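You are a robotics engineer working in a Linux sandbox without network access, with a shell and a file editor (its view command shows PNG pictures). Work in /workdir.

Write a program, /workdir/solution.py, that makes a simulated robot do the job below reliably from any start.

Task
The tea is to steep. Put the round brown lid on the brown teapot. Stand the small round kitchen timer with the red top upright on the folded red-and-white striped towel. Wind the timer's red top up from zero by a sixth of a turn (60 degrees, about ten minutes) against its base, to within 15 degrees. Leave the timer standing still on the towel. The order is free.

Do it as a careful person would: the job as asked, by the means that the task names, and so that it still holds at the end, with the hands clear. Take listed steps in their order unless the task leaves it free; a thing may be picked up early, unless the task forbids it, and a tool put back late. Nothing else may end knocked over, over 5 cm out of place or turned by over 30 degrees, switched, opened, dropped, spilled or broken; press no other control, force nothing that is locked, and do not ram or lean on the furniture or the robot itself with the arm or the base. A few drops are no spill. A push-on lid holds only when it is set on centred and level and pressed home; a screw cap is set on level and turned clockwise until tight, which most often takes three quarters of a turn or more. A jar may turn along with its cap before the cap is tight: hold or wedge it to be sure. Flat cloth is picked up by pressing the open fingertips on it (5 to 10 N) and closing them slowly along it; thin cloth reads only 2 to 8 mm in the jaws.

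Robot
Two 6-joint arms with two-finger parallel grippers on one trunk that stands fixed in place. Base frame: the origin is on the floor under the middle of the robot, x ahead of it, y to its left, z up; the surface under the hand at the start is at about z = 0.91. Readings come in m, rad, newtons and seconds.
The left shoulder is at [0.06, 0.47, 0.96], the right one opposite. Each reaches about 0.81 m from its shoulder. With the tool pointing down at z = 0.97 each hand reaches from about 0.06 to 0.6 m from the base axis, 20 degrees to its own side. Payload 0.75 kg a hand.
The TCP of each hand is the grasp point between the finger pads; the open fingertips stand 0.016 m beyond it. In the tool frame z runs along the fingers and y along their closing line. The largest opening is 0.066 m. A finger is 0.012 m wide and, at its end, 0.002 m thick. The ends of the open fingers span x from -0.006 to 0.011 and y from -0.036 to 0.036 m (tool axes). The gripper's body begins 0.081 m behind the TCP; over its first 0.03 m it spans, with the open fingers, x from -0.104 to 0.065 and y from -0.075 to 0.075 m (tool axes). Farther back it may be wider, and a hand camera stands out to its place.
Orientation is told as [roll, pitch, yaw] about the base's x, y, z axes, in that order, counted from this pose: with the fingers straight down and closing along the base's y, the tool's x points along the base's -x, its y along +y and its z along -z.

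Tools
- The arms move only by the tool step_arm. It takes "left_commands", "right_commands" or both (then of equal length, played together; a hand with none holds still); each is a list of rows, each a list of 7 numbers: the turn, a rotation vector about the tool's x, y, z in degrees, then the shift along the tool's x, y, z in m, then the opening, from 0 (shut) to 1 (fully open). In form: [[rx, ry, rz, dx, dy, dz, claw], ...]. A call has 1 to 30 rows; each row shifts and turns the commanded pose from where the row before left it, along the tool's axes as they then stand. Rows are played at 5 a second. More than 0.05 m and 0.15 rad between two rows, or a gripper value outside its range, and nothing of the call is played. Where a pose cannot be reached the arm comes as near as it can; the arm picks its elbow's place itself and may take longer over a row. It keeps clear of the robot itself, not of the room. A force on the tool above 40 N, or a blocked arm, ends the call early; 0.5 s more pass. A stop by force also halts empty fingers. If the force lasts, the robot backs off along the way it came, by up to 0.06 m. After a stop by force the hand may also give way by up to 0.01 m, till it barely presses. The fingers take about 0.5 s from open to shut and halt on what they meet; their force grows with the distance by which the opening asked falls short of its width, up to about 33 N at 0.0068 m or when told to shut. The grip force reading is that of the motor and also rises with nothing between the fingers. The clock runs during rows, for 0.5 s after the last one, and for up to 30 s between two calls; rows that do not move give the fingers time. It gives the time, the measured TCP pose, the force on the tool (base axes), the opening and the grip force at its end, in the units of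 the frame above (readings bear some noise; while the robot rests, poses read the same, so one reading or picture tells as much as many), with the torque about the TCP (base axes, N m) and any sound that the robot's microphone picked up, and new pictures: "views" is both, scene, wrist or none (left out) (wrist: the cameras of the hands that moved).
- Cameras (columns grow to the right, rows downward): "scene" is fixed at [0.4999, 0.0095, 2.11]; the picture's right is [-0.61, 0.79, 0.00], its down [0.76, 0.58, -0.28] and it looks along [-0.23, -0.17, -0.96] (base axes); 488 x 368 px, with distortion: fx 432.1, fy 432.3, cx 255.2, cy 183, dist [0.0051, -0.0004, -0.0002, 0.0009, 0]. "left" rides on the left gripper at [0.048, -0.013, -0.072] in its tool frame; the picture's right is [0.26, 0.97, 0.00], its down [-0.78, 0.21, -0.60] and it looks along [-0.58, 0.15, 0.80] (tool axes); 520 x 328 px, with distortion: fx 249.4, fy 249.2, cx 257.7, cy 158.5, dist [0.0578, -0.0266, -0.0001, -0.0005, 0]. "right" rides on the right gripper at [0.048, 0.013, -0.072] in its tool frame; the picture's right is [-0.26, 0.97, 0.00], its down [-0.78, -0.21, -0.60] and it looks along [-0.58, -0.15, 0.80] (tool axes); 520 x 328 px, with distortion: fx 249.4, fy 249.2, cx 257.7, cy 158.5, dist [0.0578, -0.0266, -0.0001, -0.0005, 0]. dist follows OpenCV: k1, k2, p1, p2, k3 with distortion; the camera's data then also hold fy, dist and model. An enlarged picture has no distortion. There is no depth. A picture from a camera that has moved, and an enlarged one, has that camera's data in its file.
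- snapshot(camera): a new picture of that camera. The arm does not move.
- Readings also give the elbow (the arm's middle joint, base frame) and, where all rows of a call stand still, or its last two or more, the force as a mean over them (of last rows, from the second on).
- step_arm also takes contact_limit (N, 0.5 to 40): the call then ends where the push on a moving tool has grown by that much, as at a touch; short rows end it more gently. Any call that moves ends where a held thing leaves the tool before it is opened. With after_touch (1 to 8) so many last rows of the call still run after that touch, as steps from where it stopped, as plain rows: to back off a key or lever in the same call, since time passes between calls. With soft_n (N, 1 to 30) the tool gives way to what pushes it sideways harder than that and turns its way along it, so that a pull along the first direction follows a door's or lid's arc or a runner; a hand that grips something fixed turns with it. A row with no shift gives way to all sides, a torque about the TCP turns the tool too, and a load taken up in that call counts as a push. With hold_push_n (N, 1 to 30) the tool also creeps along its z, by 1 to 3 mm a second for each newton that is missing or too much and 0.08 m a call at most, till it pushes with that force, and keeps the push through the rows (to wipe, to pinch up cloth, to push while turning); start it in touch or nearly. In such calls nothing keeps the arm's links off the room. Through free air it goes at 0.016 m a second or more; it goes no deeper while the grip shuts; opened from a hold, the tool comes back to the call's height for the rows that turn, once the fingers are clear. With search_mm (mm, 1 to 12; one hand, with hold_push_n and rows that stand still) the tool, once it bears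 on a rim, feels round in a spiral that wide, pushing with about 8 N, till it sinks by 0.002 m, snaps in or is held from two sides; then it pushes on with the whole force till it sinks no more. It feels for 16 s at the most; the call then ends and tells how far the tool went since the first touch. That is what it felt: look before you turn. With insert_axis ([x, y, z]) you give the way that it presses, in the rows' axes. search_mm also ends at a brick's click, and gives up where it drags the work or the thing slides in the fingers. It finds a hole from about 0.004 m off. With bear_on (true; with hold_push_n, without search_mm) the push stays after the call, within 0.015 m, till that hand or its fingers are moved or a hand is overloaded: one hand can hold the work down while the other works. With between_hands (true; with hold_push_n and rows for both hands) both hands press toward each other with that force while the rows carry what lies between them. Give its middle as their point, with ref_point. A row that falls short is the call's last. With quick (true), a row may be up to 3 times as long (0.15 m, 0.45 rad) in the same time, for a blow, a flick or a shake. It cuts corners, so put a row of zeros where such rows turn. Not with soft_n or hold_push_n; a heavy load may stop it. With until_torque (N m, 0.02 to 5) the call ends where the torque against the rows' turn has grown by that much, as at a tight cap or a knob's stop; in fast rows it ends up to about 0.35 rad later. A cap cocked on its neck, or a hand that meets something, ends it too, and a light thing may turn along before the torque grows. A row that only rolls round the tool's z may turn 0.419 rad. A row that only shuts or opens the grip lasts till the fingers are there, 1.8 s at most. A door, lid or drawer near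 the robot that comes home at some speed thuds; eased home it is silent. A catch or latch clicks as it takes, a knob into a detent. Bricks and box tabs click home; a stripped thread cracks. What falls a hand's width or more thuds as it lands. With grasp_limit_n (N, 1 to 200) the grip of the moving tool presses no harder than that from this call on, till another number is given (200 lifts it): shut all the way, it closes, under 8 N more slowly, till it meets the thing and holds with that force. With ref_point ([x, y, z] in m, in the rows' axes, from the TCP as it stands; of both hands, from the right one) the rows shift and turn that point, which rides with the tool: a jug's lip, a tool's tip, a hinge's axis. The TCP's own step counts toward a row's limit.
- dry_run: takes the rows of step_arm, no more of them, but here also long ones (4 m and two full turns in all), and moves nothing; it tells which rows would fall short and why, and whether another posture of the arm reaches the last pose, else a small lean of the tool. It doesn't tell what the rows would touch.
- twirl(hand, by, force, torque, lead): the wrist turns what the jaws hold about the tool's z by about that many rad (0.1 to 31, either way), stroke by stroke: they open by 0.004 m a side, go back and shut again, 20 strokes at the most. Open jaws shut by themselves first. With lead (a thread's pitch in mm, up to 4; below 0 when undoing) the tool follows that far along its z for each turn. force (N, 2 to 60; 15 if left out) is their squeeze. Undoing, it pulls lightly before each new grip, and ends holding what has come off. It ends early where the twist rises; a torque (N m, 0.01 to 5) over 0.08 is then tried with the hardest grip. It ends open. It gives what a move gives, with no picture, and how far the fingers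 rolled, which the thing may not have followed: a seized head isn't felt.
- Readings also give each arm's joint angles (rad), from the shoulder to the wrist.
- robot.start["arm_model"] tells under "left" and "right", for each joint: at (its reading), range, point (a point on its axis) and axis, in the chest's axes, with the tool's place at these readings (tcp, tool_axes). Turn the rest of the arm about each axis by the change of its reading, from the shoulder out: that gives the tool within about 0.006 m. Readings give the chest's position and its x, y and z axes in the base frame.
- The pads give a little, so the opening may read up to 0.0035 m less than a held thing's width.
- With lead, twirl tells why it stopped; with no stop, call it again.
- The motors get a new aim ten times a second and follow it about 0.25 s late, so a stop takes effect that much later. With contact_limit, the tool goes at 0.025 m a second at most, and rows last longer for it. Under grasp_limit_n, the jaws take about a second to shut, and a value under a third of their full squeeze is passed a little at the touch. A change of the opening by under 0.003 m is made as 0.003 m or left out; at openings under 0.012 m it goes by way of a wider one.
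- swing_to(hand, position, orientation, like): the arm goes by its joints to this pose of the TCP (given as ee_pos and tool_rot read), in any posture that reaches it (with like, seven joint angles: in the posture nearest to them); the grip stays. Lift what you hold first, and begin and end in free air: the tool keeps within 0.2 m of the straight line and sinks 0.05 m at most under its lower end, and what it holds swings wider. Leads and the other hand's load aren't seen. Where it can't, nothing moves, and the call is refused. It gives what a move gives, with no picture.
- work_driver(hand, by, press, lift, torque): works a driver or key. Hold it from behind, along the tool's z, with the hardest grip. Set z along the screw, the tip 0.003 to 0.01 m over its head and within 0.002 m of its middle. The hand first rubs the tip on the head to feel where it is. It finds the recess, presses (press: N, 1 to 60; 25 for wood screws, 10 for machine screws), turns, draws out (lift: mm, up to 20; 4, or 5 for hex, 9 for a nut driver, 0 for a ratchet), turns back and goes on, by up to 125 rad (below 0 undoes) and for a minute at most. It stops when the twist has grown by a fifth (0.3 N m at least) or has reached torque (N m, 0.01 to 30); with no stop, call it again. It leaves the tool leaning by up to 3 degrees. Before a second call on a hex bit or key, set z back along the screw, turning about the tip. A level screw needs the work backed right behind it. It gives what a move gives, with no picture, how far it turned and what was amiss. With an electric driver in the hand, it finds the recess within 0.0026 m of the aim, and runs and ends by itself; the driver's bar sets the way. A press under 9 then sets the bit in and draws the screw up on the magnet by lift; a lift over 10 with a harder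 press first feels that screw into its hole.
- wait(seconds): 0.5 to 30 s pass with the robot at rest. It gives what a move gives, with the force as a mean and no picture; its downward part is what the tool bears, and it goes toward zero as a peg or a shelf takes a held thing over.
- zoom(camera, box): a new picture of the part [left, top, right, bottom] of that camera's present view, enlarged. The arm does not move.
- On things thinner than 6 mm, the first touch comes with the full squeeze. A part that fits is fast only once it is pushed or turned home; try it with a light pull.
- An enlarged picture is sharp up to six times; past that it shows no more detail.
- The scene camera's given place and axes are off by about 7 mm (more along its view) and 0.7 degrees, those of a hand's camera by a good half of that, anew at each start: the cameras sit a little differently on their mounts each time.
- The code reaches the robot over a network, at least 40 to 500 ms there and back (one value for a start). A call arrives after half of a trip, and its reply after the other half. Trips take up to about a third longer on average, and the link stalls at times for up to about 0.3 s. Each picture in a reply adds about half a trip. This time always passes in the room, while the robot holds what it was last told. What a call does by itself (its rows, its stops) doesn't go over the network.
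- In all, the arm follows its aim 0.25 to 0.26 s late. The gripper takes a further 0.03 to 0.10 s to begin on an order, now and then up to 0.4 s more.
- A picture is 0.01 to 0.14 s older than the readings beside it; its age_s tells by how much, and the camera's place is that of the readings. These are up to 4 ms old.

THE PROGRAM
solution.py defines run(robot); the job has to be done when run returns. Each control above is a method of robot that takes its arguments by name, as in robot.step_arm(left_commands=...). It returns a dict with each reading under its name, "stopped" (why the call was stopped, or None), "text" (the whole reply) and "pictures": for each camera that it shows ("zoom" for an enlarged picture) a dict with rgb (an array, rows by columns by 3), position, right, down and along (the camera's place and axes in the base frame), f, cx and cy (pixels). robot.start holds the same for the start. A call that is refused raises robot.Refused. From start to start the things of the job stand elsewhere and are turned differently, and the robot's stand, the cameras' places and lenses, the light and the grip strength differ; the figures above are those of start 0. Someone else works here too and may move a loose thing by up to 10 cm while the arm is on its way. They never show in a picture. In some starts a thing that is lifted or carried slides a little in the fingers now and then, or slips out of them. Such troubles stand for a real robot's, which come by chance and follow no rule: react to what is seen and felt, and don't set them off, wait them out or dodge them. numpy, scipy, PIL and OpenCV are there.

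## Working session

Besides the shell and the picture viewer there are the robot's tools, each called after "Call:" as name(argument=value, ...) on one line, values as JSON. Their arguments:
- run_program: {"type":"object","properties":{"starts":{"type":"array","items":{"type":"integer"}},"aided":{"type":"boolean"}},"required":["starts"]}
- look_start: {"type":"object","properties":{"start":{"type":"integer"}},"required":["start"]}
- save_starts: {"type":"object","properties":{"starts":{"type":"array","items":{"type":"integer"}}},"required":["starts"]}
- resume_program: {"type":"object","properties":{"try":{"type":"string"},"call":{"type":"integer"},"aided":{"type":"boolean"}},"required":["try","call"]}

Start 0 reads:
time: 0.0
left_ee_pos: [0.3006, 0.4703, 1.1582]
left_tool_rot: [0.0, 0.005, 0.0]
left_wrist_force: [-0.2, 0.3, -0.1]
left_ft_torque: [0.0, 0.07, 0.0]
left_finger_gap: 0.0659
left_finger_force: 0.0
left_joint angles: [-0.002, -0.337, 0.0, 1.585, 0.0, 1.899, -0.003]
left_elbow: [0.017, 0.4701, 1.2629]
right_ee_pos: [0.3515, -0.3852, 1.1562]
right_tool_rot: [-0.002, 0.009, 0.002]
right_wrist_force: [0.2, 0.1, 0.0]
right_ft_torque: [0.0, 0.03, 0.02]
right_finger_gap: 0.0659
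right_finger_force: 0.0
right_joint angles: [0.283, -0.131, 0.0, 1.395, 0.002, 1.888, 0.281]
right_elbow: [0.079, -0.4648, 1.2651]
chest position: [-0.0, -0.0, 0.9602]
chest axes: [[1.0, -0.0002, 0.0], [0.0002, 1.0, 0.0], [0.0, 0.0, 1.0]]
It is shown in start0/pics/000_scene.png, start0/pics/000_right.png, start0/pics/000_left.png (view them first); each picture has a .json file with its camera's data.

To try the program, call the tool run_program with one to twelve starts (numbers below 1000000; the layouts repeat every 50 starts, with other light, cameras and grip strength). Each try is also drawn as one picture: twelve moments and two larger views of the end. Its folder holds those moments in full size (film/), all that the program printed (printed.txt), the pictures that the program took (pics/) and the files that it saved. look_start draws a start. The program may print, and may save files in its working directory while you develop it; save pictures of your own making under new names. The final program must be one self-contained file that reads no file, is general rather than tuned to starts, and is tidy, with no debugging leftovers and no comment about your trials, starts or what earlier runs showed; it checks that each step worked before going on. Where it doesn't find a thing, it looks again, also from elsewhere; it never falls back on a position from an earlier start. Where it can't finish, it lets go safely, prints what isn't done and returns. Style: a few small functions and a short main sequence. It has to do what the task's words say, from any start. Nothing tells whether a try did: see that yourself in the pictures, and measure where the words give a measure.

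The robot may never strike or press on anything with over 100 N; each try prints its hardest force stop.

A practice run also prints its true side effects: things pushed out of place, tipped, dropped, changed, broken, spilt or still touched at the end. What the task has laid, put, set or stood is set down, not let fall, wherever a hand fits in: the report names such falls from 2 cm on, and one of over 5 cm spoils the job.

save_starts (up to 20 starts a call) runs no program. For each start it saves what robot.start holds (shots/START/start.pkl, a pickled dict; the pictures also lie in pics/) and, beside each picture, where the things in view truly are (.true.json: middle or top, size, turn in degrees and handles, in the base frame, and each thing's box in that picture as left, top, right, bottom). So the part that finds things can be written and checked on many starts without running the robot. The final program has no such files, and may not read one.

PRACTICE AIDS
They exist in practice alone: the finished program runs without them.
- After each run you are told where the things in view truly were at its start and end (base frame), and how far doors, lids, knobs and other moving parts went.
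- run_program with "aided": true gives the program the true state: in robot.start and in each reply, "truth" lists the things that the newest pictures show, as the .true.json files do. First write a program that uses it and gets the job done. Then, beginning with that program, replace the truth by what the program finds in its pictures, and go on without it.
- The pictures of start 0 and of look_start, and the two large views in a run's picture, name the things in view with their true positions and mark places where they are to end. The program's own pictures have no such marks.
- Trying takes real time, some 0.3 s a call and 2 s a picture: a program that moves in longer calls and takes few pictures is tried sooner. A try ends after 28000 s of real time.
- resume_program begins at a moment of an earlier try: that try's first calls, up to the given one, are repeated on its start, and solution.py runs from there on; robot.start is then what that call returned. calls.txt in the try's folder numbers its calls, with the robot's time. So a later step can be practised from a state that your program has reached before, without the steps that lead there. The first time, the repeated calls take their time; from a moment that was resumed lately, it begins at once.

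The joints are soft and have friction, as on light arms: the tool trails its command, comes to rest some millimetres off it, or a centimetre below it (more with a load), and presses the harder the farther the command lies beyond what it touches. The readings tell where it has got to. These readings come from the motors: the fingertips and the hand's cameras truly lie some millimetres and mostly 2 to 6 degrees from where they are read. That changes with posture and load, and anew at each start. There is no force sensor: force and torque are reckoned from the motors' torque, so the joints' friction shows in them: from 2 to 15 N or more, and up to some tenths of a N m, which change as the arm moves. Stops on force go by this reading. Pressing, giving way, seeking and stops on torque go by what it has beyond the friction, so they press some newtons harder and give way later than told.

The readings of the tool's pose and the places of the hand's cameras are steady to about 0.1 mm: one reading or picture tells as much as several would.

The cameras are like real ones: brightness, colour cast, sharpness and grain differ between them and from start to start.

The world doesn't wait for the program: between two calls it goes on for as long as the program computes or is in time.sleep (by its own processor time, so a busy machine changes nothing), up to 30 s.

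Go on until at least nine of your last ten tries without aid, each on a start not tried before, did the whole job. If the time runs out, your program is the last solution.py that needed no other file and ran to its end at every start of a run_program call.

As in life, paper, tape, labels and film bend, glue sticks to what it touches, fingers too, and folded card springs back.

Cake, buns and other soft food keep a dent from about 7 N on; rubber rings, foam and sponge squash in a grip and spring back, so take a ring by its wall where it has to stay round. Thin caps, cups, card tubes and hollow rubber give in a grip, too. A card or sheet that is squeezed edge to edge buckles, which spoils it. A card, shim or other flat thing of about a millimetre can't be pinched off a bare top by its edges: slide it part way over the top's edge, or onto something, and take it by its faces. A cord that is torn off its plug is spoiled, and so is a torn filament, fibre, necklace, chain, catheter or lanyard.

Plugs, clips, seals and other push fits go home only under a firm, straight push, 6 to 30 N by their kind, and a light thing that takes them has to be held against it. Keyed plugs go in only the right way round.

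```bash
cd /workdir; ls -laR . | head -50; cat start0/pics/*.json; nproc; free -g; python3 -c "import cv2, scipy, numpy; print(cv2.__version__, scipy.__version__, numpy.__version__)"
```

```text
.:
total 16
drwxr-xr-x  4 agent agent 4096 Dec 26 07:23 .
drwxr-xr-x 22 root  root  4096 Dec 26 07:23 ..
drwxr-xr-x  2 agent agent 4096 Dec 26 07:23 pics
drwxr-xr-x  3 agent agent 4096 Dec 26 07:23 start0

./pics:
total 8
drwxr-xr-x 2 agent agent 4096 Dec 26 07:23 .
drwxr-xr-x 4 agent agent 4096 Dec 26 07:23 ..

./start0:
total 12
drwxr-xr-x 3 agent agent 4096 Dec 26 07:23 .
drwxr-xr-x 4 agent agent 4096 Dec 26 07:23 ..
drwxr-xr-x 2 agent agent 4096 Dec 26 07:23 pics

./start0/pics:
total 708
drwxr-xr-x 2 agent agent   4096 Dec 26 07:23 .
drwxr-xr-x 3 agent agent   4096 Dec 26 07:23 ..
-rw-r--r-- 1 agent agent    277 Jan  1  1970 000_left.json
-rw-r--r-- 1 agent agent 187218 Jan  1  1970 000_left.png
-rw-r--r-- 1 agent agent    280 Jan  1  1970 000_right.json
-rw-r--r-- 1 agent agent 251636 Jan  1  1970 000_right.png
-rw-r--r-- 1 agent agent    273 Jan  1  1970 000_scene.json
-rw-r--r-- 1 agent agent 259225 Jan  1  1970 000_scene.png
{"position": [0.2514, 0.458, 1.2311], "right": [-0.2538, 0.9673, 0.0017], "down": [0.7786, 0.2032, 0.5936], "along": [0.5739, 0.1521, -0.8047], "f": 249.4, "cx": 257.7, "cy": 158.5, "fy": 249.2, "dist": [0.0578, -0.0266, -0.0001, -0.0005, 0], "model": "radial", "age_s": 0.025}{"position": [0.3037, -0.373, 1.2302], "right": [0.2567, 0.9665, -0.0027], "down": [0.7807, -0.2056, 0.5901], "along": [0.5697, -0.1536, -0.8074], "f": 249.4, "cx": 257.7, "cy": 158.5, "fy": 249.2, "dist": [0.0578, -0.0266, -0.0001, -0.0005, 0], "model": "radial", "age_s": 0.016}{"position": [0.4999, 0.0095, 2.11], "right": [-0.6092, 0.793, 0.0], "down": [0.7601, 0.584, -0.2849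], "along": [-0.2259, -0.1736, -0.9586], "f": 432.1, "cx": 255.2, "cy": 183.0, "fy": 432.3, "dist": [0.0051, -0.0004, -0.0002, 0.0009, 0], "model": "radial", "age_s": 0.105}2
               total        used        free      shared  buff/cache   available
Mem:               3           0           3           0           0           3
Swap:              0           0           0
4.12.0 1.16.1 2.3.5
```

View /workdir/start0/pics/000_scene.png

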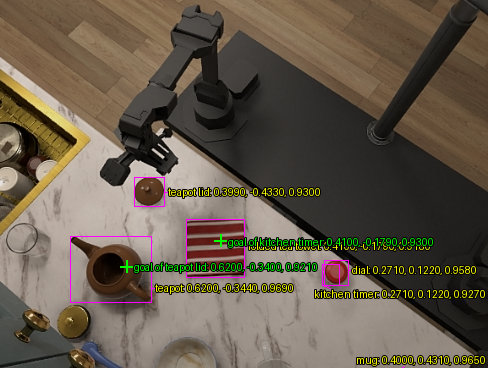

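View /workdir/start0/pics/000_right.png

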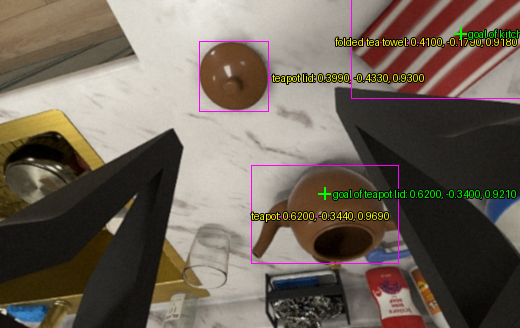

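View /workdir/start0/pics/000_left.png

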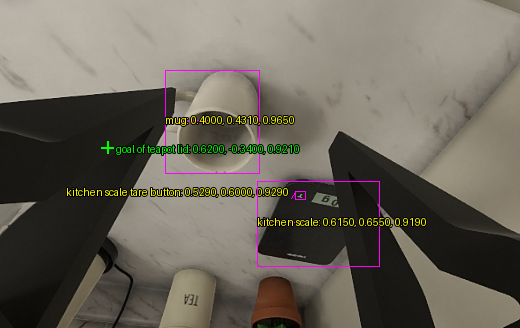

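Call:
save_starts(starts=[0,1,2,3,4,5,6,7,8,9,10,11,12,13,14,15,16,17,18,19])

```text
shots/0: start.pkl, pics/000_scene.true.json, pics/000_right.true.json, pics/000_left.true.json
shots/1: start.pkl, pics/000_scene.true.json, pics/000_right.true.json, pics/000_left.true.json
shots/2: start.pkl, pics/000_scene.true.json, pics/000_right.true.json, pics/000_left.true.json
shots/3: start.pkl, pics/000_scene.true.json, pics/000_right.true.json, pics/000_left.true.json
shots/4: start.pkl, pics/000_scene.true.json, pics/000_right.true.json, pics/000_left.true.json
shots/5: start.pkl, pics/000_scene.true.json, pics/000_right.true.json, pics/000_left.true.json
shots/6: start.pkl, pics/000_scene.true.json, pics/000_right.true.json, pics/000_left.true.json
shots/7: start.pkl, pics/000_scene.true.json, pics/000_right.true.json, pics/000_left.true.json
shots/8: start.pkl, pics/000_scene.true.json, pics/000_right.true.json, pics/000_left.true.json
shots/9: start.pkl, pics/000_scene.true.json, pics/000_right.true.json, pics/000_left.true.json
shots/10: start.pkl, pics/000_scene.true.json, pics/000_right.true.json, pics/000_left.true.json
shots/11: start.pkl, pics/000_scene.true.json, pics/000_right.true.json, pics/000_left.true.json
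shots/12: start.pkl, pics/000_scene.true.json, pics/000_right.true.json, pics/000_left.true.json
shots/13: start.pkl, pics/000_scene.true.json, pics/000_right.true.json, pics/000_left.true.json
shots/14: start.pkl, pics/000_scene.true.json, pics/000_right.true.json, pics/000_left.true.json
shots/15: start.pkl, pics/000_scene.true.json, pics/000_right.true.json, pics/000_left.true.json
shots/16: start.pkl, pics/000_scene.true.json, pics/000_right.true.json, pics/000_left.true.json
shots/17: start.pkl, pics/000_scene.true.json, pics/000_right.true.json, pics/000_left.true.json
shots/18: start.pkl, pics/000_scene.true.json, pics/000_right.true.json, pics/000_left.true.json
shots/19: start.pkl, pics/000_scene.true.json, pics/000_right.true.json, pics/000_left.true.json
```

```bash
cd /workdir; ls shots/0 shots/0/pics; cat shots/0/pics/*.true.json; python3 -c "
import pickle
s=pickle.load(open('shots/0/start.pkl','rb'))
for k,v in s.items():
    if k=='pictures':
        for c,p in v.items():
            print(c,{a:(b.shape if hasattr(b,'shape') and a=='rgb' else b) for a,b in p.items()})
    else: print(k,repr(v))
"
```

```text
shots/0:
pics
start.pkl

shots/0/pics:
000_left.json
000_left.png
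000_left.true.json
000_right.json
000_right.png
000_right.true.json
000_scene.json
000_scene.png
000_scene.true.json
{"time_s": 0.0, "things": [{"name": "teapot lid", "centre": [0.399, -0.433, 0.93], "size": [0.086, 0.086, 0.04], "yaw": 143.0, "tilt": 0, "foot_top_z": [0.91, 0.95], "handles": [[0.399, -0.433, 0.946]]}, {"name": "teapot", "centre": [0.62, -0.344, 0.969], "size": [0.253, 0.14, 0.119], "yaw": 90.0, "tilt": 0, "foot_top_z": [0.91, 1.029], "handles": [[0.62, -0.223, 0.978]]}, {"name": "kitchen timer", "centre": [0.271, 0.122, 0.927], "size": [0.062, 0.062, 0.034], "yaw": 90.0, "tilt": 0, "foot_top_z": [0.91, 0.944]}, {"name": "folded tea towel", "centre": [0.41, -0.179, 0.918], "size": [0.158, 0.164, 0.017], "yaw": -141.0, "tilt": 0, "foot_top_z": [0.909, 0.927]}, {"name": "dial", "centre": [0.271, 0.122, 0.958], "moves": "turns", "axis": [0.0, 0.0, -1.0], "pivot": [0.271, 0.122, 0.949], "now": 0.0, "shut_open": [0.0, 355.0]}, {"name": "mug", "centre": [0.4, 0.431, 0.965], "size": [0.119, 0.08, 0.11], "yaw": -90.0, "tilt": 0, "foot_top_z": [0.91, 1.02], "handles": [[0.4, 0.379, 0.97]], "box": [165, 70, 259, 173]}, {"name": "kitchen scale tare button", "centre": [0.529, 0.6, 0.929], "handles": [[0.529, 0.6, 0.931]], "moves": "slides", "axis": [0.0, 0.0, -1.0], "now": -0.0, "shut_open": [0.0, 0.002], "box": [295, 191, 305, 199]}, {"name": "kitchen scale", "centre": [0.615, 0.655, 0.919], "size": [0.17, 0.22, 0.018], "yaw": -90.0, "tilt": 0, "foot_top_z": [0.91, 0.928], "box": [257, 181, 379, 266]}]}{"time_s": 0.0, "things": [{"name": "teapot lid", "centre": [0.399, -0.433, 0.93], "size": [0.086, 0.086, 0.04], "yaw": 143.0, "tilt": 0, "foot_top_z": [0.91, 0.95], "handles": [[0.399, -0.433, 0.946]], "box": [199, 41, 268, 111]}, {"name": "teapot", "centre": [0.62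, -0.344, 0.969], "size": [0.253, 0.14, 0.119], "yaw": 90.0, "tilt": 0, "foot_top_z": [0.91, 1.029], "handles": [[0.62, -0.223, 0.978]], "box": [251, 165, 398, 263]}, {"name": "kitchen timer", "centre": [0.271, 0.122, 0.927], "size": [0.062, 0.062, 0.034], "yaw": 90.0, "tilt": 0, "foot_top_z": [0.91, 0.944]}, {"name": "folded tea towel", "centre": [0.41, -0.179, 0.918], "size": [0.158, 0.164, 0.017], "yaw": -141.0, "tilt": 0, "foot_top_z": [0.909, 0.927], "box": [351, -13, 531, 98]}, {"name": "dial", "centre": [0.271, 0.122, 0.958], "moves": "turns", "axis": [0.0, 0.0, -1.0], "pivot": [0.271, 0.122, 0.949], "now": 0.0, "shut_open": [0.0, 355.0]}, {"name": "mug", "centre": [0.4, 0.431, 0.965], "size": [0.119, 0.08, 0.11], "yaw": -90.0, "tilt": 0, "foot_top_z": [0.91, 1.02], "handles": [[0.4, 0.379, 0.97]]}, {"name": "kitchen scale tare button", "centre": [0.529, 0.6, 0.929], "handles": [[0.529, 0.6, 0.931]], "moves": "slides", "axis": [0.0, 0.0, -1.0], "now": -0.0, "shut_open": [0.0, 0.002]}, {"name": "kitchen scale", "centre": [0.615, 0.655, 0.919], "size": [0.17, 0.22, 0.018], "yaw": -90.0, "tilt": 0, "foot_top_z": [0.91, 0.928]}]}{"time_s": 0.0, "things": [{"name": "teapot lid", "centre": [0.399, -0.433, 0.93], "size": [0.086, 0.086, 0.04], "yaw": 143.0, "tilt": 0, "foot_top_z": [0.91, 0.95], "handles": [[0.399, -0.433, 0.946]], "box": [134, 177, 164, 206]}, {"name": "teapot", "centre": [0.62, -0.344, 0.969], "size": [0.253, 0.14, 0.119], "yaw": 90.0, "tilt": 0, "foot_top_z": [0.91, 1.029], "handles": [[0.62, -0.223, 0.978]], "box": [70, 236, 151, 302]}, {"name": "kitchen timer", "centre": [0.271, 0.122, 0.927], "size": [0.062, 0.062, 0.034], "yaw": 90.0, "tilt": 0, "foot_top_z": [0.91, 0.944], "box": [322, 264, 339, 285]}, {"name": "folded tea towel", "centre": [0.41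, -0.179, 0.918], "size": [0.158, 0.164, 0.017], "yaw": -141.0, "tilt": 0, "foot_top_z": [0.909, 0.927], "box": [186, 219, 244, 277]}, {"name": "dial", "centre": [0.271, 0.122, 0.958], "moves": "turns", "axis": [0.0, 0.0, -1.0], "pivot": [0.271, 0.122, 0.949], "now": 0.0, "shut_open": [0.0, 355.0], "box": [324, 260, 348, 285]}, {"name": "mug", "centre": [0.4, 0.431, 0.965], "size": [0.119, 0.08, 0.11], "yaw": -90.0, "tilt": 0, "foot_top_z": [0.91, 1.02], "handles": [[0.4, 0.379, 0.97]], "box": [391, 375, 418, 380]}, {"name": "kitchen scale tare button", "centre": [0.529, 0.6, 0.929], "handles": [[0.529, 0.6, 0.931]], "moves": "slides", "axis": [0.0, 0.0, -1.0], "now": -0.0, "shut_open": [0.0, 0.002]}, {"name": "kitchen scale", "centre": [0.615, 0.655, 0.919], "size": [0.17, 0.22, 0.018], "yaw": -90.0, "tilt": 0, "foot_top_z": [0.91, 0.928]}]}stopped None
text 'time: 0.0\nleft_ee_pos: [0.3006, 0.4703, 1.1582]\nleft_tool_rot: [0.0, 0.005, 0.0]\nleft_wrist_force: [-0.2, 0.3, -0.1]\nleft_ft_torque: [0.0, 0.07, 0.0]\nleft_finger_gap: 0.0659\nleft_finger_force: 0.0\nleft_joint angles: [-0.002, -0.337, 0.0, 1.585, 0.0, 1.899, -0.003]\nleft_elbow: [0.017, 0.4701, 1.2629]\nright_ee_pos: [0.3515, -0.3852, 1.1562]\nright_tool_rot: [-0.002, 0.009, 0.002]\nright_wrist_force: [0.2, 0.1, 0.0]\nright_ft_torque: [0.0, 0.03, 0.02]\nright_finger_gap: 0.0659\nright_finger_force: 0.0\nright_joint angles: [0.283, -0.131, 0.0, 1.395, 0.002, 1.888, 0.281]\nright_elbow: [0.079, -0.4648, 1.2651]\nchest position: [-0.0, -0.0, 0.9602]\nchest axes: [[1.0, -0.0002, 0.0], [0.0002, 1.0, 0.0], [0.0, 0.0, 1.0]]'
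time 0.0
left_ee_pos [0.3006, 0.4703, 1.1582]
left_tool_rot [0.0, 0.005, 0.0]
left_wrist_force [-0.2, 0.3, -0.1]
left_ft_torque [0.0, 0.07, 0.0]
left_finger_gap 0.0659
left_finger_force 0.0
left_joint angles [-0.002, -0.337, 0.0, 1.585, 0.0, 1.899, -0.003]
left_elbow [0.017, 0.4701, 1.2629]
right_ee_pos [0.3515, -0.3852, 1.1562]
right_tool_rot [-0.002, 0.009, 0.002]
right_wrist_force [0.2, 0.1, 0.0]
right_ft_torque [0.0, 0.03, 0.02]
right_finger_gap 0.0659
right_finger_force 0.0
right_joint angles [0.283, -0.131, 0.0, 1.395, 0.002, 1.888, 0.281]
right_elbow [0.079, -0.4648, 1.2651]
chest position [-0.0, -0.0, 0.9602]
chest axes [[1.0, -0.0002, 0.0], [0.0002, 1.0, 0.0], [0.0, 0.0, 1.0]]
scene {'position': array([0.4999, 0.0095, 2.11  ]), 'right': array([-0.6092,  0.793 ,  0.    ]), 'down': array([ 0.7601,  0.584 , -0.2849]), 'along': array([-0.2259, -0.1736, -0.9586]), 'f': 432.1, 'cx': 255.2, 'cy': 183.0, 'fy': 432.3, 'dist': array([ 0.0051, -0.0004, -0.0002,  0.0009,  0.    ]), 'model': 'radial', 'age_s': 0.105, 'rgb': (368, 488, 3)}
right {'position': array([ 0.3037, -0.373 ,  1.2302]), 'right': array([ 0.2567,  0.9665, -0.0027]), 'down': array([ 0.7807, -0.2056,  0.5901]), 'along': array([ 0.5697, -0.1536, -0.8074]), 'f': 249.4, 'cx': 257.7, 'cy': 158.5, 'fy': 249.2, 'dist': array([ 0.0578, -0.0266, -0.0001, -0.0005,  0.    ]), 'model': 'radial', 'age_s': 0.016, 'rgb': (328, 520, 3)}
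left {'position': array([0.2514, 0.458 , 1.2311]), 'right': array([-0.2538,  0.9673,  0.0017]), 'down': array([0.7786, 0.2032, 0.5936]), 'along': array([ 0.5739,  0.1521, -0.8047]), 'f': 249.4, 'cx': 257.7, 'cy': 158.5, 'fy': 249.2, 'dist': array([ 0.0578, -0.0266, -0.0001, -0.0005,  0.    ]), 'model': 'radial', 'age_s': 0.025, 'rgb': (328, 520, 3)}
arm_model {'left': {'at': [-0.00227, -0.3372, 0.0, 1.58528, 0.00035, 1.89909, -0.00279], 'range': [[-3.05433, 3.05433], [-1.81514, 1.22173], [0.0, 0.0], [0.03491, 3.10669], [-3.05433, 3.05433], [-1.8326, 2.19911], [-3.05433, 3.05433]], 'point': [[0.06, 0.47, -0.048], [0.06, 0.47, 0.0], [0.06, 0.47, 0.0], [0.0169, 0.4699, 0.3028], [0.2066, 0.4703, 0.3663], [0.3014, 0.4705, 0.398], [0.3008, 0.4705, 0.2932]], 'axis': [[0.0, 0.0, -1.0], [-0.0023, 1.0, 0.0], [0.0, 0.0, 0.0], [-0.0023, 1.0, 0.0], [-0.9483, -0.0021, -0.3173], [-0.0022, 1.0, -0.0003], [0.0055, 0.0003, 1.0]], 'slides': [False, False, False, False, False, False, False], 'tcp': [0.3004, 0.4705, 0.1982], 'tool_axes': [[-1.0, -0.0001, 0.0047], [-0.0001, 1.0, -0.0003], [-0.0047, -0.0003, -1.0]]}, 'right': {'at': [0.28239, -0.13142, 0.0, 1.39522, 0.00157, 1.88792, 0.28082], 'range': [[-3.05433, 3.05433], [-1.81514, 1.22173], [0.0, 0.0], [0.03491, 3.10669], [-3.05433, 3.05433], [-1.8326, 2.19911], [-3.05433, 3.05433]], 'point': [[0.06, -0.47, -0.0481], [0.06, -0.47, 0.0], [0.06, -0.47, 0.0], [0.0789, -0.4645, 0.3052], [0.262, -0.4114, 0.3657], [0.3536, -0.3848, 0.3959], [0.3525, -0.385, 0.2911]], 'axis': [[0.0, 0.0, 1.0], [-0.2787, 0.9604, 0.0], [0.0, 0.0, 0.0], [-0.2787, 0.9604, 0.0], [0.9155, 0.2656, 0.3022], [-0.2791, 0.9603, 0.0014], [-0.0101, -0.0014, -0.9999]], 'slides': [False, False, False, False, False, False, False], 'tcp': [0.3516, -0.3851, 0.1961], 'tool_axes': [[-1.0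, -0.0011, 0.0093], [-0.0012, 1.0, -0.0014], [-0.0093, -0.0014, -1.0]]}}
```

Call:
save_starts(starts=[20,21,22,23,24,25,26,27,28,29,30,31,32,33,34,35,36,37,38,39])

```text
shots/20: start.pkl, pics/000_scene.true.json, pics/000_right.true.json, pics/000_left.true.json
shots/21: start.pkl, pics/000_scene.true.json, pics/000_right.true.json, pics/000_left.true.json
shots/22: start.pkl, pics/000_scene.true.json, pics/000_right.true.json, pics/000_left.true.json
shots/23: start.pkl, pics/000_scene.true.json, pics/000_right.true.json, pics/000_left.true.json
shots/24: start.pkl, pics/000_scene.true.json, pics/000_right.true.json, pics/000_left.true.json
shots/25: start.pkl, pics/000_scene.true.json, pics/000_right.true.json, pics/000_left.true.json
shots/26: start.pkl, pics/000_scene.true.json, pics/000_right.true.json, pics/000_left.true.json
shots/27: start.pkl, pics/000_scene.true.json, pics/000_right.true.json, pics/000_left.true.json
shots/28: start.pkl, pics/000_scene.true.json, pics/000_right.true.json, pics/000_left.true.json
shots/29: start.pkl, pics/000_scene.true.json, pics/000_right.true.json, pics/000_left.true.json
shots/30: start.pkl, pics/000_scene.true.json, pics/000_right.true.json, pics/000_left.true.json
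shots/31: start.pkl, pics/000_scene.true.json, pics/000_right.true.json, pics/000_left.true.json
shots/32: start.pkl, pics/000_scene.true.json, pics/000_right.true.json, pics/000_left.true.json
shots/33: start.pkl, pics/000_scene.true.json, pics/000_right.true.json, pics/000_left.true.json
shots/34: start.pkl, pics/000_scene.true.json, pics/000_right.true.json, pics/000_left.true.json
shots/35: start.pkl, pics/000_scene.true.json, pics/000_right.true.json, pics/000_left.true.json
shots/36: start.pkl, pics/000_scene.true.json, pics/000_right.true.json, pics/000_left.true.json
shots/37: start.pkl, pics/000_scene.true.json, pics/000_right.true.json, pics/000_left.true.json
shots/38: start.pkl, pics/000_scene.true.json, pics/000_right.true.json, pics/000_left.true.json
shots/39: start.pkl, pics/000_scene.true.json, pics/000_right.true.json, pics/000_left.true.json
```

```bash
cd /workdir; mkdir -p dev; cat > dev/summ.py <<'E'
import json,glob,pickle,sys,numpy as np
for s in sorted(int(d.split('/')[1]) for d in glob.glob('shots/*')):
    t=json.load(open(f'shots/{s}/pics/000_scene.true.json'))['things']
    st=pickle.load(open(f'shots/{s}/start.pkl','rb'))
    print('---',s, st['left_ee_pos'], st['right_ee_pos'], st['pictures']['scene']['position'], st['pictures']['scene']['f'], st['pictures']['scene']['rgb'].shape, st['chest position'])
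    for x in t:
        print('   ',x['name'],x['centre'],x.get('size'),x.get('yaw'),x.get('foot_top_z'),x.get('box'))
E
python3 dev/summ.py | head -150
```

```text
--- 0 [0.3006, 0.4703, 1.1582] [0.3515, -0.3852, 1.1562] [0.4999 0.0095 2.11  ] 432.1 (368, 488, 3) [-0.0, -0.0, 0.9602]
    teapot lid [0.399, -0.433, 0.93] [0.086, 0.086, 0.04] 143.0 [0.91, 0.95] [134, 177, 164, 206]
    teapot [0.62, -0.344, 0.969] [0.253, 0.14, 0.119] 90.0 [0.91, 1.029] [70, 236, 151, 302]
    kitchen timer [0.271, 0.122, 0.927] [0.062, 0.062, 0.034] 90.0 [0.91, 0.944] [322, 264, 339, 285]
    folded tea towel [0.41, -0.179, 0.918] [0.158, 0.164, 0.017] -141.0 [0.909, 0.927] [186, 219, 244, 277]
    dial [0.271, 0.122, 0.958] None None None [324, 260, 348, 285]
    mug [0.4, 0.431, 0.965] [0.119, 0.08, 0.11] -90.0 [0.91, 1.02] [391, 375, 418, 380]
    kitchen scale tare button [0.529, 0.6, 0.929] None None None None
    kitchen scale [0.615, 0.655, 0.919] [0.17, 0.22, 0.018] -90.0 [0.91, 0.928] None
--- 1 [0.2801, 0.0775, 1.1547] [0.2989, -0.19, 1.156] [ 0.5039 -0.2561  1.9215] 324.3 (368, 488, 3) [0.0, -0.0001, 0.9599]
    teapot lid [0.356, -0.236, 0.93] [0.086, 0.086, 0.04] 14.0 [0.91, 0.95] [216, 207, 244, 235]
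    teapot [0.62, -0.194, 0.969] [0.253, 0.14, 0.119] 90.0 [0.91, 1.029] [260, 257, 335, 320]
    kitchen timer [0.29, 0.045, 0.927] [0.062, 0.062, 0.034] -104.0 [0.91, 0.944] [280, 151, 299, 162]
    folded tea towel [0.46, 0.01, 0.918] [0.158, 0.164, 0.017] -90.0 [0.909, 0.927] [280, 168, 350, 236]
    dial [0.29, 0.045, 0.958] None None None [281, 138, 301, 159]
    measuring jug [0.575, 0.285, 0.982] [0.173, 0.12, 0.145] -130.0 [0.91, 1.055] [382, 145, 460, 195]
--- 2 [0.2698, 0.1081, 1.1552] [0.2745, -0.0936, 1.1552] [0.2616 0.0436 1.9712] 346.1 (368, 488, 3) [-0.0001, -0.0, 0.9599]
    teapot lid [0.36, -0.214, 0.93] [0.086, 0.086, 0.04] -57.0 [0.91, 0.95] [267, 132, 294, 154]
    teapot [0.62, -0.194, 0.969] [0.253, 0.14, 0.119] 90.0 [0.91, 1.029] [180, 58, 232, 131]
    kitchen timer [0.403, 0.25, 0.927] [0.062, 0.062, 0.034] -177.0 [0.91, 0.944] [180, 250, 191, 270]
    folded tea towel [0.341, 0.035, 0.918] [0.158, 0.164, 0.017] 122.0 [0.909, 0.927] [211, 188, 266, 241]
    dial [0.403, 0.25, 0.958] None None None [166, 251, 188, 273]
    measuring jug [0.575, 0.285, 0.982] [0.173, 0.12, 0.145] -130.0 [0.91, 1.055] [76, 216, 152, 262]
--- 3 [0.2772, 0.2216, 1.1566] [0.2803, -0.0768, 1.1547] [ 0.4935 -0.0646  1.9968] 321.9 (368, 488, 3) [0.0, 0.0002, 0.96]
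    teapot lid [0.397, -0.11, 0.93] [0.086, 0.086, 0.04] -63.0 [0.91, 0.95] [225, 200, 251, 225]
    teapot [0.62, -0.16, 0.969] [0.253, 0.14, 0.119] -109.0 [0.91, 1.029] [191, 262, 275, 310]
    kitchen timer [0.413, 0.343, 0.927] [0.062, 0.062, 0.034] -75.0 [0.91, 0.944] [363, 185, 375, 204]
    folded tea towel [0.441, 0.101, 0.918] [0.158, 0.164, 0.017] -83.0 [0.909, 0.927] [274, 186, 332, 245]
    dial [0.413, 0.343, 0.958] None None None [366, 184, 386, 203]
    measuring jug [0.575, 0.335, 0.982] [0.173, 0.12, 0.145] -130.0 [0.91, 1.055] [360, 226, 427, 269]
--- 4 [0.3069, 0.1775, 1.1559] [0.2737, -0.0965, 1.1544] [ 0.6702 -0.0318  2.3002] 517.8 (368, 488, 3) [-0.0, -0.0, 0.9599]
    teapot lid [0.35, -0.222, 0.93] [0.086, 0.086, 0.04] -136.0 [0.91, 0.95] [157, 191, 188, 221]
    teapot [0.62, -0.144, 0.969] [0.253, 0.14, 0.119] 90.0 [0.91, 1.029] [161, 271, 264, 326]
    kitchen timer [0.396, 0.323, 0.927] [0.062, 0.062, 0.034] -174.0 [0.91, 0.944] [358, 180, 378, 199]
    folded tea towel [0.411, 0.024, 0.918] [0.158, 0.164, 0.017] -71.0 [0.909, 0.927] [226, 175, 303, 251]
    dial [0.396, 0.323, 0.958] None None None [361, 173, 385, 197]
    measuring jug [0.575, 0.335, 0.982] [0.173, 0.12, 0.145] -130.0 [0.91, 1.055] [363, 223, 436, 273]
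    cereal bowl [0.69, 0.16, 0.944] [0.15, 0.148, 0.068] -90.0 [0.91, 0.978] [308, 275, 366, 307]
--- 5 [0.2772, 0.0875, 1.1547] [0.2729, -0.0984, 1.1541] [0.5381 0.2543 1.9174] 410.9 (368, 488, 3) [-0.0002, -0.0, 0.96]
    teapot lid [0.384, -0.305, 0.93] [0.086, 0.086, 0.04] 80.0 [0.91, 0.95] [167, 135, 199, 162]
    teapot [0.62, -0.194, 0.969] [0.253, 0.14, 0.119] 90.0 [0.91, 1.029] [87, 174, 152, 263]
    kitchen timer [0.308, 0.247, 0.927] [0.062, 0.062, 0.034] -81.0 [0.91, 0.944] [321, 287, 342, 310]
    folded tea towel [0.363, -0.005, 0.918] [0.158, 0.164, 0.017] -110.0 [0.909, 0.927] [215, 192, 291, 265]
    dial [0.308, 0.247, 0.958] None None None [323, 279, 352, 308]
    measuring jug [0.575, 0.285, 0.982] [0.173, 0.12, 0.145] -130.0 [0.91, 1.055] [225, 339, 279, 379]
--- 6 [0.3042, 0.1817, 1.1796] [0.2768, -0.087, 1.1545] [0.4947 0.3297 1.881 ] 389.1 (368, 488, 3) [0.0, 0.0001, 0.96]
    teapot lid [0.455, -0.229, 0.93] [0.086, 0.086, 0.04] 80.0 [0.91, 0.95] [206, 119, 237, 146]
    teapot [0.62, -0.094, 0.969] [0.253, 0.14, 0.119] 90.0 [0.91, 1.029] [139, 129, 196, 227]
    kitchen timer [0.391, 0.311, 0.927] [0.062, 0.062, 0.034] -68.0 [0.91, 0.944] [286, 312, 299, 336]
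    folded tea towel [0.376, 0.042, 0.918] [0.158, 0.164, 0.017] -164.0 [0.909, 0.927] [234, 175, 303, 254]
    dial [0.391, 0.311, 0.958] None None None [287, 306, 315, 336]
    measuring jug [0.575, 0.385, 0.982] [0.173, 0.12, 0.145] -130.0 [0.91, 1.055] [192, 338, 251, 379]
--- 7 [0.3, 0.47, 1.1583] [0.3037, -0.183, 1.1558] [0.3995 0.3402 2.0338] 517.8 (368, 488, 3) [-0.0001, 0.0, 0.9599]
    teapot lid [0.492, -0.267, 0.93] [0.086, 0.086, 0.04] 84.0 [0.91, 0.95] [206, 136, 241, 167]
    teapot [0.67, -0.294, 0.969] [0.253, 0.14, 0.119] 90.0 [0.91, 1.029] [118, 74, 177, 177]
    kitchen timer [0.408, 0.094, 0.927] [0.062, 0.062, 0.034] -11.0 [0.91, 0.944] [242, 301, 270, 314]
    folded tea towel [0.468, -0.093, 0.918] [0.158, 0.164, 0.017] -81.0 [0.909, 0.927] [193, 183, 270, 255]
    dial [0.408, 0.094, 0.958] None None None [241, 280, 270, 312]
    mug [0.45, 0.481, 0.965] [0.119, 0.08, 0.11] -90.0 [0.91, 1.02] None
    kitchen scale tare button [0.579, 0.65, 0.929] None None None None
--- 8 [0.2918, 0.2016, 1.1556] [0.2731, -0.0994, 1.1542] [0.3882 0.3937 1.9703] 428.1 (368, 488, 3) [0.0, 0.0001, 0.9599]
    teapot lid [0.46, -0.29, 0.93] [0.086, 0.086, 0.04] 13.0 [0.91, 0.95] [162, 102, 193, 129]
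    teapot [0.636, -0.194, 0.969] [0.253, 0.14, 0.119] 95.0 [0.91, 1.029] [85, 98, 141, 191]
    kitchen timer [0.259, 0.345, 0.927] [0.062, 0.062, 0.034] 91.0 [0.91, 0.944] [290, 321, 307, 343]
    folded tea towel [0.414, 0.055, 0.918] [0.158, 0.164, 0.017] -116.0 [0.909, 0.927] [177, 192, 253, 262]
    dial [0.259, 0.345, 0.958] None None None [291, 313, 320, 342]
    measuring jug [0.575, 0.335, 0.982] [0.173, 0.12, 0.145] -130.0 [0.91, 1.055] [121, 314, 188, 379]
--- 9 [0.2787, 0.082, 1.154] [0.2648, -0.1174, 1.1548] [ 0.5203 -0.1477  1.9569] 386.1 (368, 488, 3) [-0.0, -0.0001, 0.96]
    teapot lid [0.48, -0.284, 0.93] [0.086, 0.086, 0.04] -19.0 [0.91, 0.95] [192, 186, 223, 218]
    teapot [0.67, -0.194, 0.969] [0.253, 0.14, 0.119] 90.0 [0.91, 1.029] [177, 251, 279, 309]
    kitchen timer [0.409, 0.215, 0.927] [0.062, 0.062, 0.034] -174.0 [0.91, 0.944] [380, 188, 392, 211]
    folded tea towel [0.378, -0.003, 0.918] [0.158, 0.164, 0.017] -132.0 [0.909, 0.927] [274, 140, 352, 219]
    dial [0.409, 0.215, 0.958] None None None [384, 187, 409, 211]
    measuring jug [0.625, 0.285, 0.982] [0.173, 0.12, 0.145] -130.0 [0.91, 1.055] [390, 259, 464, 324]
--- 10 [0.2566, 0.1351, 1.1551] [0.2629, -0.6465, 1.148] [ 0.6036 -0.2255  2.0609] 367.5 (368, 488, 3) [-0.0002, 0.0, 0.96]
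    teapot lid [0.515, -0.217, 0.93] [0.086, 0.086, 0.04] -9.0 [0.91, 0.95] [228, 245, 256, 273]
    teapot [0.696, -0.105, 0.969] [0.253, 0.14, 0.119] -89.0 [0.91, 1.029] [274, 257, 348, 318]
    kitchen timer [0.349, 0.198, 0.927] [0.062, 0.062, 0.034] -174.0 [0.91, 0.944] [305, 138, 324, 153]
    folded tea towel [0.502, 0.007, 0.918] [0.158, 0.164, 0.017] -9.0 [0.909, 0.927] [264, 182, 331, 246]
    dial [0.349, 0.198, 0.958] None None None [307, 129, 326, 149]
--- 11 [0.2705, 0.1048, 1.1546] [0.2629, -0.1226, 1.1545] [0.5136 0.1151 1.9737] 432.1 (368, 488, 3) [-0.0001, 0.0001, 0.96]
    teapot lid [0.422, -0.356, 0.93] [0.086, 0.086, 0.04] 66.0 [0.91, 0.95] [119, 164, 152, 195]
    teapot [0.634, -0.131, 0.969] [0.253, 0.14, 0.119] 83.0 [0.91, 1.029] [92, 253, 173, 344]
    kitchen timer [0.344, 0.258, 0.927] [0.062, 0.062, 0.034] 168.0 [0.91, 0.944] [332, 297, 347, 323]
    folded tea towel [0.329, -0.034, 0.918] [0.158, 0.164, 0.017] 145.0 [0.909, 0.927] [217, 191, 290, 267]
    dial [0.344, 0.258, 0.958] None None None [335, 295, 363, 323]
    measuring jug [0.575, 0.285, 0.982] [0.173, 0.12, 0.145] -130.0 [0.91, 1.055] [284, 362, 300, 379]
--- 12 [0.3009, 0.1883, 1.1554] [0.2804, -0.0748, 1.1542] [0.5296 0.1374 1.9703] 438.2 (368, 488, 3) [0.0001, -0.0001, 0.9601]
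    teapot lid [0.445, -0.224, 0.93] [0.086, 0.086, 0.04] -165.0 [0.91, 0.95] [141, 188, 177, 223]
    teapot [0.612, -0.125, 0.969] [0.253, 0.14, 0.119] 80.0 [0.91, 1.029] [94, 236, 176, 331]
    kitchen timer [0.323, 0.299, 0.927] [0.062, 0.062, 0.034] 118.0 [0.91, 0.944] [352, 285, 370, 313]
    folded tea towel [0.387, 0.046, 0.918] [0.158, 0.164, 0.017] -19.0 [0.909, 0.927] [216, 210, 307, 301]
    dial [0.323, 0.299, 0.958] None None None [356, 284, 386, 312]
    measuring jug [0.575, 0.335, 0.982] [0.173, 0.12, 0.145] -130.0 [0.91, 1.055] [303, 366, 322, 379]
    cereal bowl [0.69, 0.16, 0.944] [0.15, 0.148, 0.068] -90.0 [0.91, 0.978] [188, 363, 246, 379]
--- 13 [0.2871, 0.2081, 1.1558] [0.3003, -0.4702, 1.1578] [0.4998 0.1839 1.9746] 410.5 (368, 488, 3) [0.0001, 0.0001, 0.9602]
    teapot lid [0.31, -0.17, 0.93] [0.086, 0.086, 0.04] -79.0 [0.91, 0.95] [208, 146, 240, 175]
    teapot [0.534, -0.147, 0.969] [0.253, 0.14, 0.119] -136.0 [0.91, 1.029] [129, 164, 187, 262]
    kitchen timer [0.366, 0.346, 0.927] [0.062, 0.062, 0.034] 126.0 [0.91, 0.944] [325, 315, 338, 341]
    folded tea towel [0.343, 0.134, 0.918] [0.158, 0.164, 0.017] 21.0 [0.909, 0.927] [246, 216, 328, 297]
    dial [0.366, 0.346, 0.958] None None None [327, 315, 355, 344]
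    measuring jug [0.575, 0.335, 0.982] [0.173, 0.12, 0.145] -130.0 [0.91, 1.055] [251, 348, 289, 379]
--- 14 [0.3002, 0.1896, 1.1564] [0.3003, -0.47, 1.1585] [ 0.5287 -0.3595  1.9478] 341.8 (368, 488, 3) [-0.0, -0.0001, 0.96]
    teapot lid [0.419, -0.302, 0.93] [0.086, 0.086, 0.04] -126.0 [0.91, 0.95] [221, 259, 249, 289]
    teapot [0.62, -0.144, 0.969] [0.253, 0.14, 0.119] 90.0 [0.91, 1.029] [299, 238, 354, 313]
    kitchen timer [0.351, 0.326, 0.927] [0.062, 0.062, 0.034] -145.0 [0.91, 0.944] [330, 115, 347, 129]
    folded tea towel [0.393, 0.04, 0.918] [0.158, 0.164, 0.017] -134.0 [0.909, 0.927] [272, 161, 326, 212]
    dial [0.351, 0.326, 0.958] None None None [331, 105, 351, 124]
    measuring jug [0.575, 0.335, 0.982] [0.173, 0.12, 0.145] -130.0 [0.91, 1.055] [373, 118, 440, 169]
--- 15 [0.2588, 0.1327, 1.155] [0.28, -0.0779, 1.1551] [ 0.4471 -0.2828  1.9016] 446.9 (368, 488, 3) [0.0, -0.0001, 0.96]
    teapot lid [0.482, -0.204, 0.93] [0.086, 0.086, 0.04] -170.0 [0.91, 0.95] [251, 278, 292, 320]
    teapot [0.635, -0.13, 0.969] [0.253, 0.14, 0.119] -85.0 [0.91, 1.029] [315, 202, 386, 333]
    kitchen timer [0.381, 0.218, 0.927] [0.062, 0.062, 0.034] 25.0 [0.91, 0.944] [233, 114, 259, 128]
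    folded tea towel [0.414, -0.002, 0.918] [0.158, 0.164, 0.017] -15.0 [0.909, 0.927] [205, 163, 292, 248]
    dial [0.381, 0.218, 0.958] None None None [232, 95, 259, 122]
    measuring jug [0.575, 0.335, 0.982] [0.173, 0.12, 0.145] -130.0 [0.91, 1.055] [304, 21, 370, 98]
--- 16 [0.2665, 0.1157, 1.1546] [0.252, -0.6592, 1.148] [ 0.7106 -0.4634  1.9983] 384.8 (368, 488, 3) [0.0001, 0.0001, 0.96]
    teapot lid [0.517, -0.271, 0.93] [0.086, 0.086, 0.04] 12.0 [0.91, 0.95] [280, 245, 311, 275]
    teapot [0.67, -0.144, 0.969] [0.253, 0.14, 0.119] 90.0 [0.91, 1.029] [326, 262, 412, 319]
    kitchen timer [0.33, 0.172, 0.927] [0.062, 0.062, 0.034] -49.0 [0.91, 0.944] [386, 144, 406, 161]
    folded tea towel [0.483, 0.0, 0.918] [0.158, 0.164, 0.017] 13.0 [0.909, 0.927] [336, 180, 411, 250]
    dial [0.33, 0.172, 0.958] None None None [389, 136, 411, 156]
--- 17 [0.2789, 0.0816, 1.154] [0.2461, -0.665, 1.1479] [0.3405 0.04   2.016 ] 421.8 (368, 488, 3) [0.0001, 0.0, 0.9597]
    teapot lid [0.478, -0.27, 0.93] [0.086, 0.086, 0.04] 163.0 [0.91, 0.95] [218, 93, 250, 125]
    teapot [0.63, -0.233, 0.969] [0.253, 0.14, 0.119] -91.0 [0.91, 1.029] [144, 52, 200, 143]
    kitchen timer [0.407, 0.181, 0.927] [0.062, 0.062, 0.034] 79.0 [0.91, 0.944] [207, 271, 225, 290]
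    folded tea towel [0.43, 0.001, 0.918] [0.158, 0.164, 0.017] -153.0 [0.909, 0.927] [188, 176, 259, 248]
    dial [0.407, 0.181, 0.958] None None None [198, 272, 224, 299]
    measuring jug [0.625, 0.285, 0.982] [0.173, 0.12, 0.145] -130.0 [0.91, 1.055] [62, 279, 144, 343]
--- 18 [0.3069, 0.1779, 1.1553] [0.2748, -0.0936, 1.155] [ 0.2722 -0.3248  1.9331] 427.4 (368, 488, 3) [0.0001, 0.0002, 0.9599]
    teapot lid [0.483, -0.24, 0.93] [0.086, 0.086, 0.04] -80.0 [0.91, 0.95] [315, 266, 352, 304]
    teapot [0.655, -0.122, 0.969] [0.253, 0.14, 0.119] -93.0 [0.91, 1.029] [361, 157, 425, 266]
    kitchen timer [0.252, 0.25, 0.927] [0.062, 0.062, 0.034] -6.0 [0.91, 0.944] [183, 120, 206, 137]
    folded tea towel [0.465, 0.137, 0.918] [0.158, 0.164, 0.017] -99.0 [0.909, 0.927] [250, 117, 317, 175]
    dial [0.252, 0.25, 0.958] None None None [180, 107, 205, 131]
    measuring jug [0.575, 0.385, 0.982] [0.173, 0.12, 0.145] -130.0 [0.91, 1.055] [280, 2, 326, 78]
    cereal bowl [0.69, 0.21, 0.944] [0.15, 0.148, 0.068] -90.0 [0.91, 0.978] [330, 67, 388, 119]
--- 19 [0.2968, 0.1937, 1.1551] [0.2792, -0.0789, 1.1541] [0.242 0.172 1.942] 336.1 (368, 488, 3) [-0.0, 0.0, 0.96]
    teapot lid [0.43, -0.292, 0.93] [0.086, 0.086, 0.04] -60.0 [0.91, 0.95] [319, 101, 347, 126]
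    teapot [0.596, -0.14, 0.969] [0.253, 0.14, 0.119] -2.0 [0.91, 1.029] [241, 60, 292, 122]
    kitchen timer [0.386, 0.339, 0.927] [0.062, 0.062, 0.034] -35.0 [0.91, 0.944] [180, 234, 191, 254]
    folded tea towel [0.356, 0.052, 0.918] [0.158, 0.164, 0.017] -73.0 [0.909, 0.927] [227, 161, 297, 230]
    dial [0.386, 0.339, 0.958] None None None [167, 232, 188, 254]
    measuring jug [0.575, 0.335, 0.982] [0.173, 0.12, 0.145] -130.0 [0.91, 1.055] [99, 163, 172, 209]
    cereal bowl [0.69, 0.16, 0.944] [0.15, 0.148, 0.068] -90.0 [0.91, 0.978] [143, 103, 193, 150]
--- 20 [0.3059, 0.1791, 1.1549] [0.279, -0.0813, 1.1541] [0.4111 0.2521 1.9896] 429.7 (368, 488, 3) [0.0, 0.0, 0.9599]
    teapot lid [0.358, -0.272, 0.93] [0.086, 0.086, 0.04] -2.0 [0.91, 0.95] [203, 104, 231, 126]
    teapot [0.643, -0.189, 0.969] [0.253, 0.14, 0.119] -96.0 [0.91, 1.029] [85, 118, 145, 210]
    kitchen timer [0.302, 0.285, 0.927] [0.062, 0.062, 0.034] 112.0 [0.91, 0.944] [287, 306, 296, 330]
    folded tea towel [0.423, -0.007, 0.918] [0.158, 0.164, 0.017] -142.0 [0.909, 0.927] [177, 175, 263, 258]Traceback (most recent call last):
  File "/workdir/dev/summ.py", line 7, in <module>
    print('   ',x['name'],x['centre'],x.get('size'),x.get('yaw'),x.get('foot_top_z'),x.get('box'))
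    ~~~~~^^^^^^^^^^^^^^^^^^^^^^^^^^^^^^^^^^^^^^^^^^^^^^^^^^^^^^^^^^^^^^^^^^^^^^^^^^^^^^^^^^^^^^^^^
BrokenPipeError: [Errno 32] Broken pipe
```

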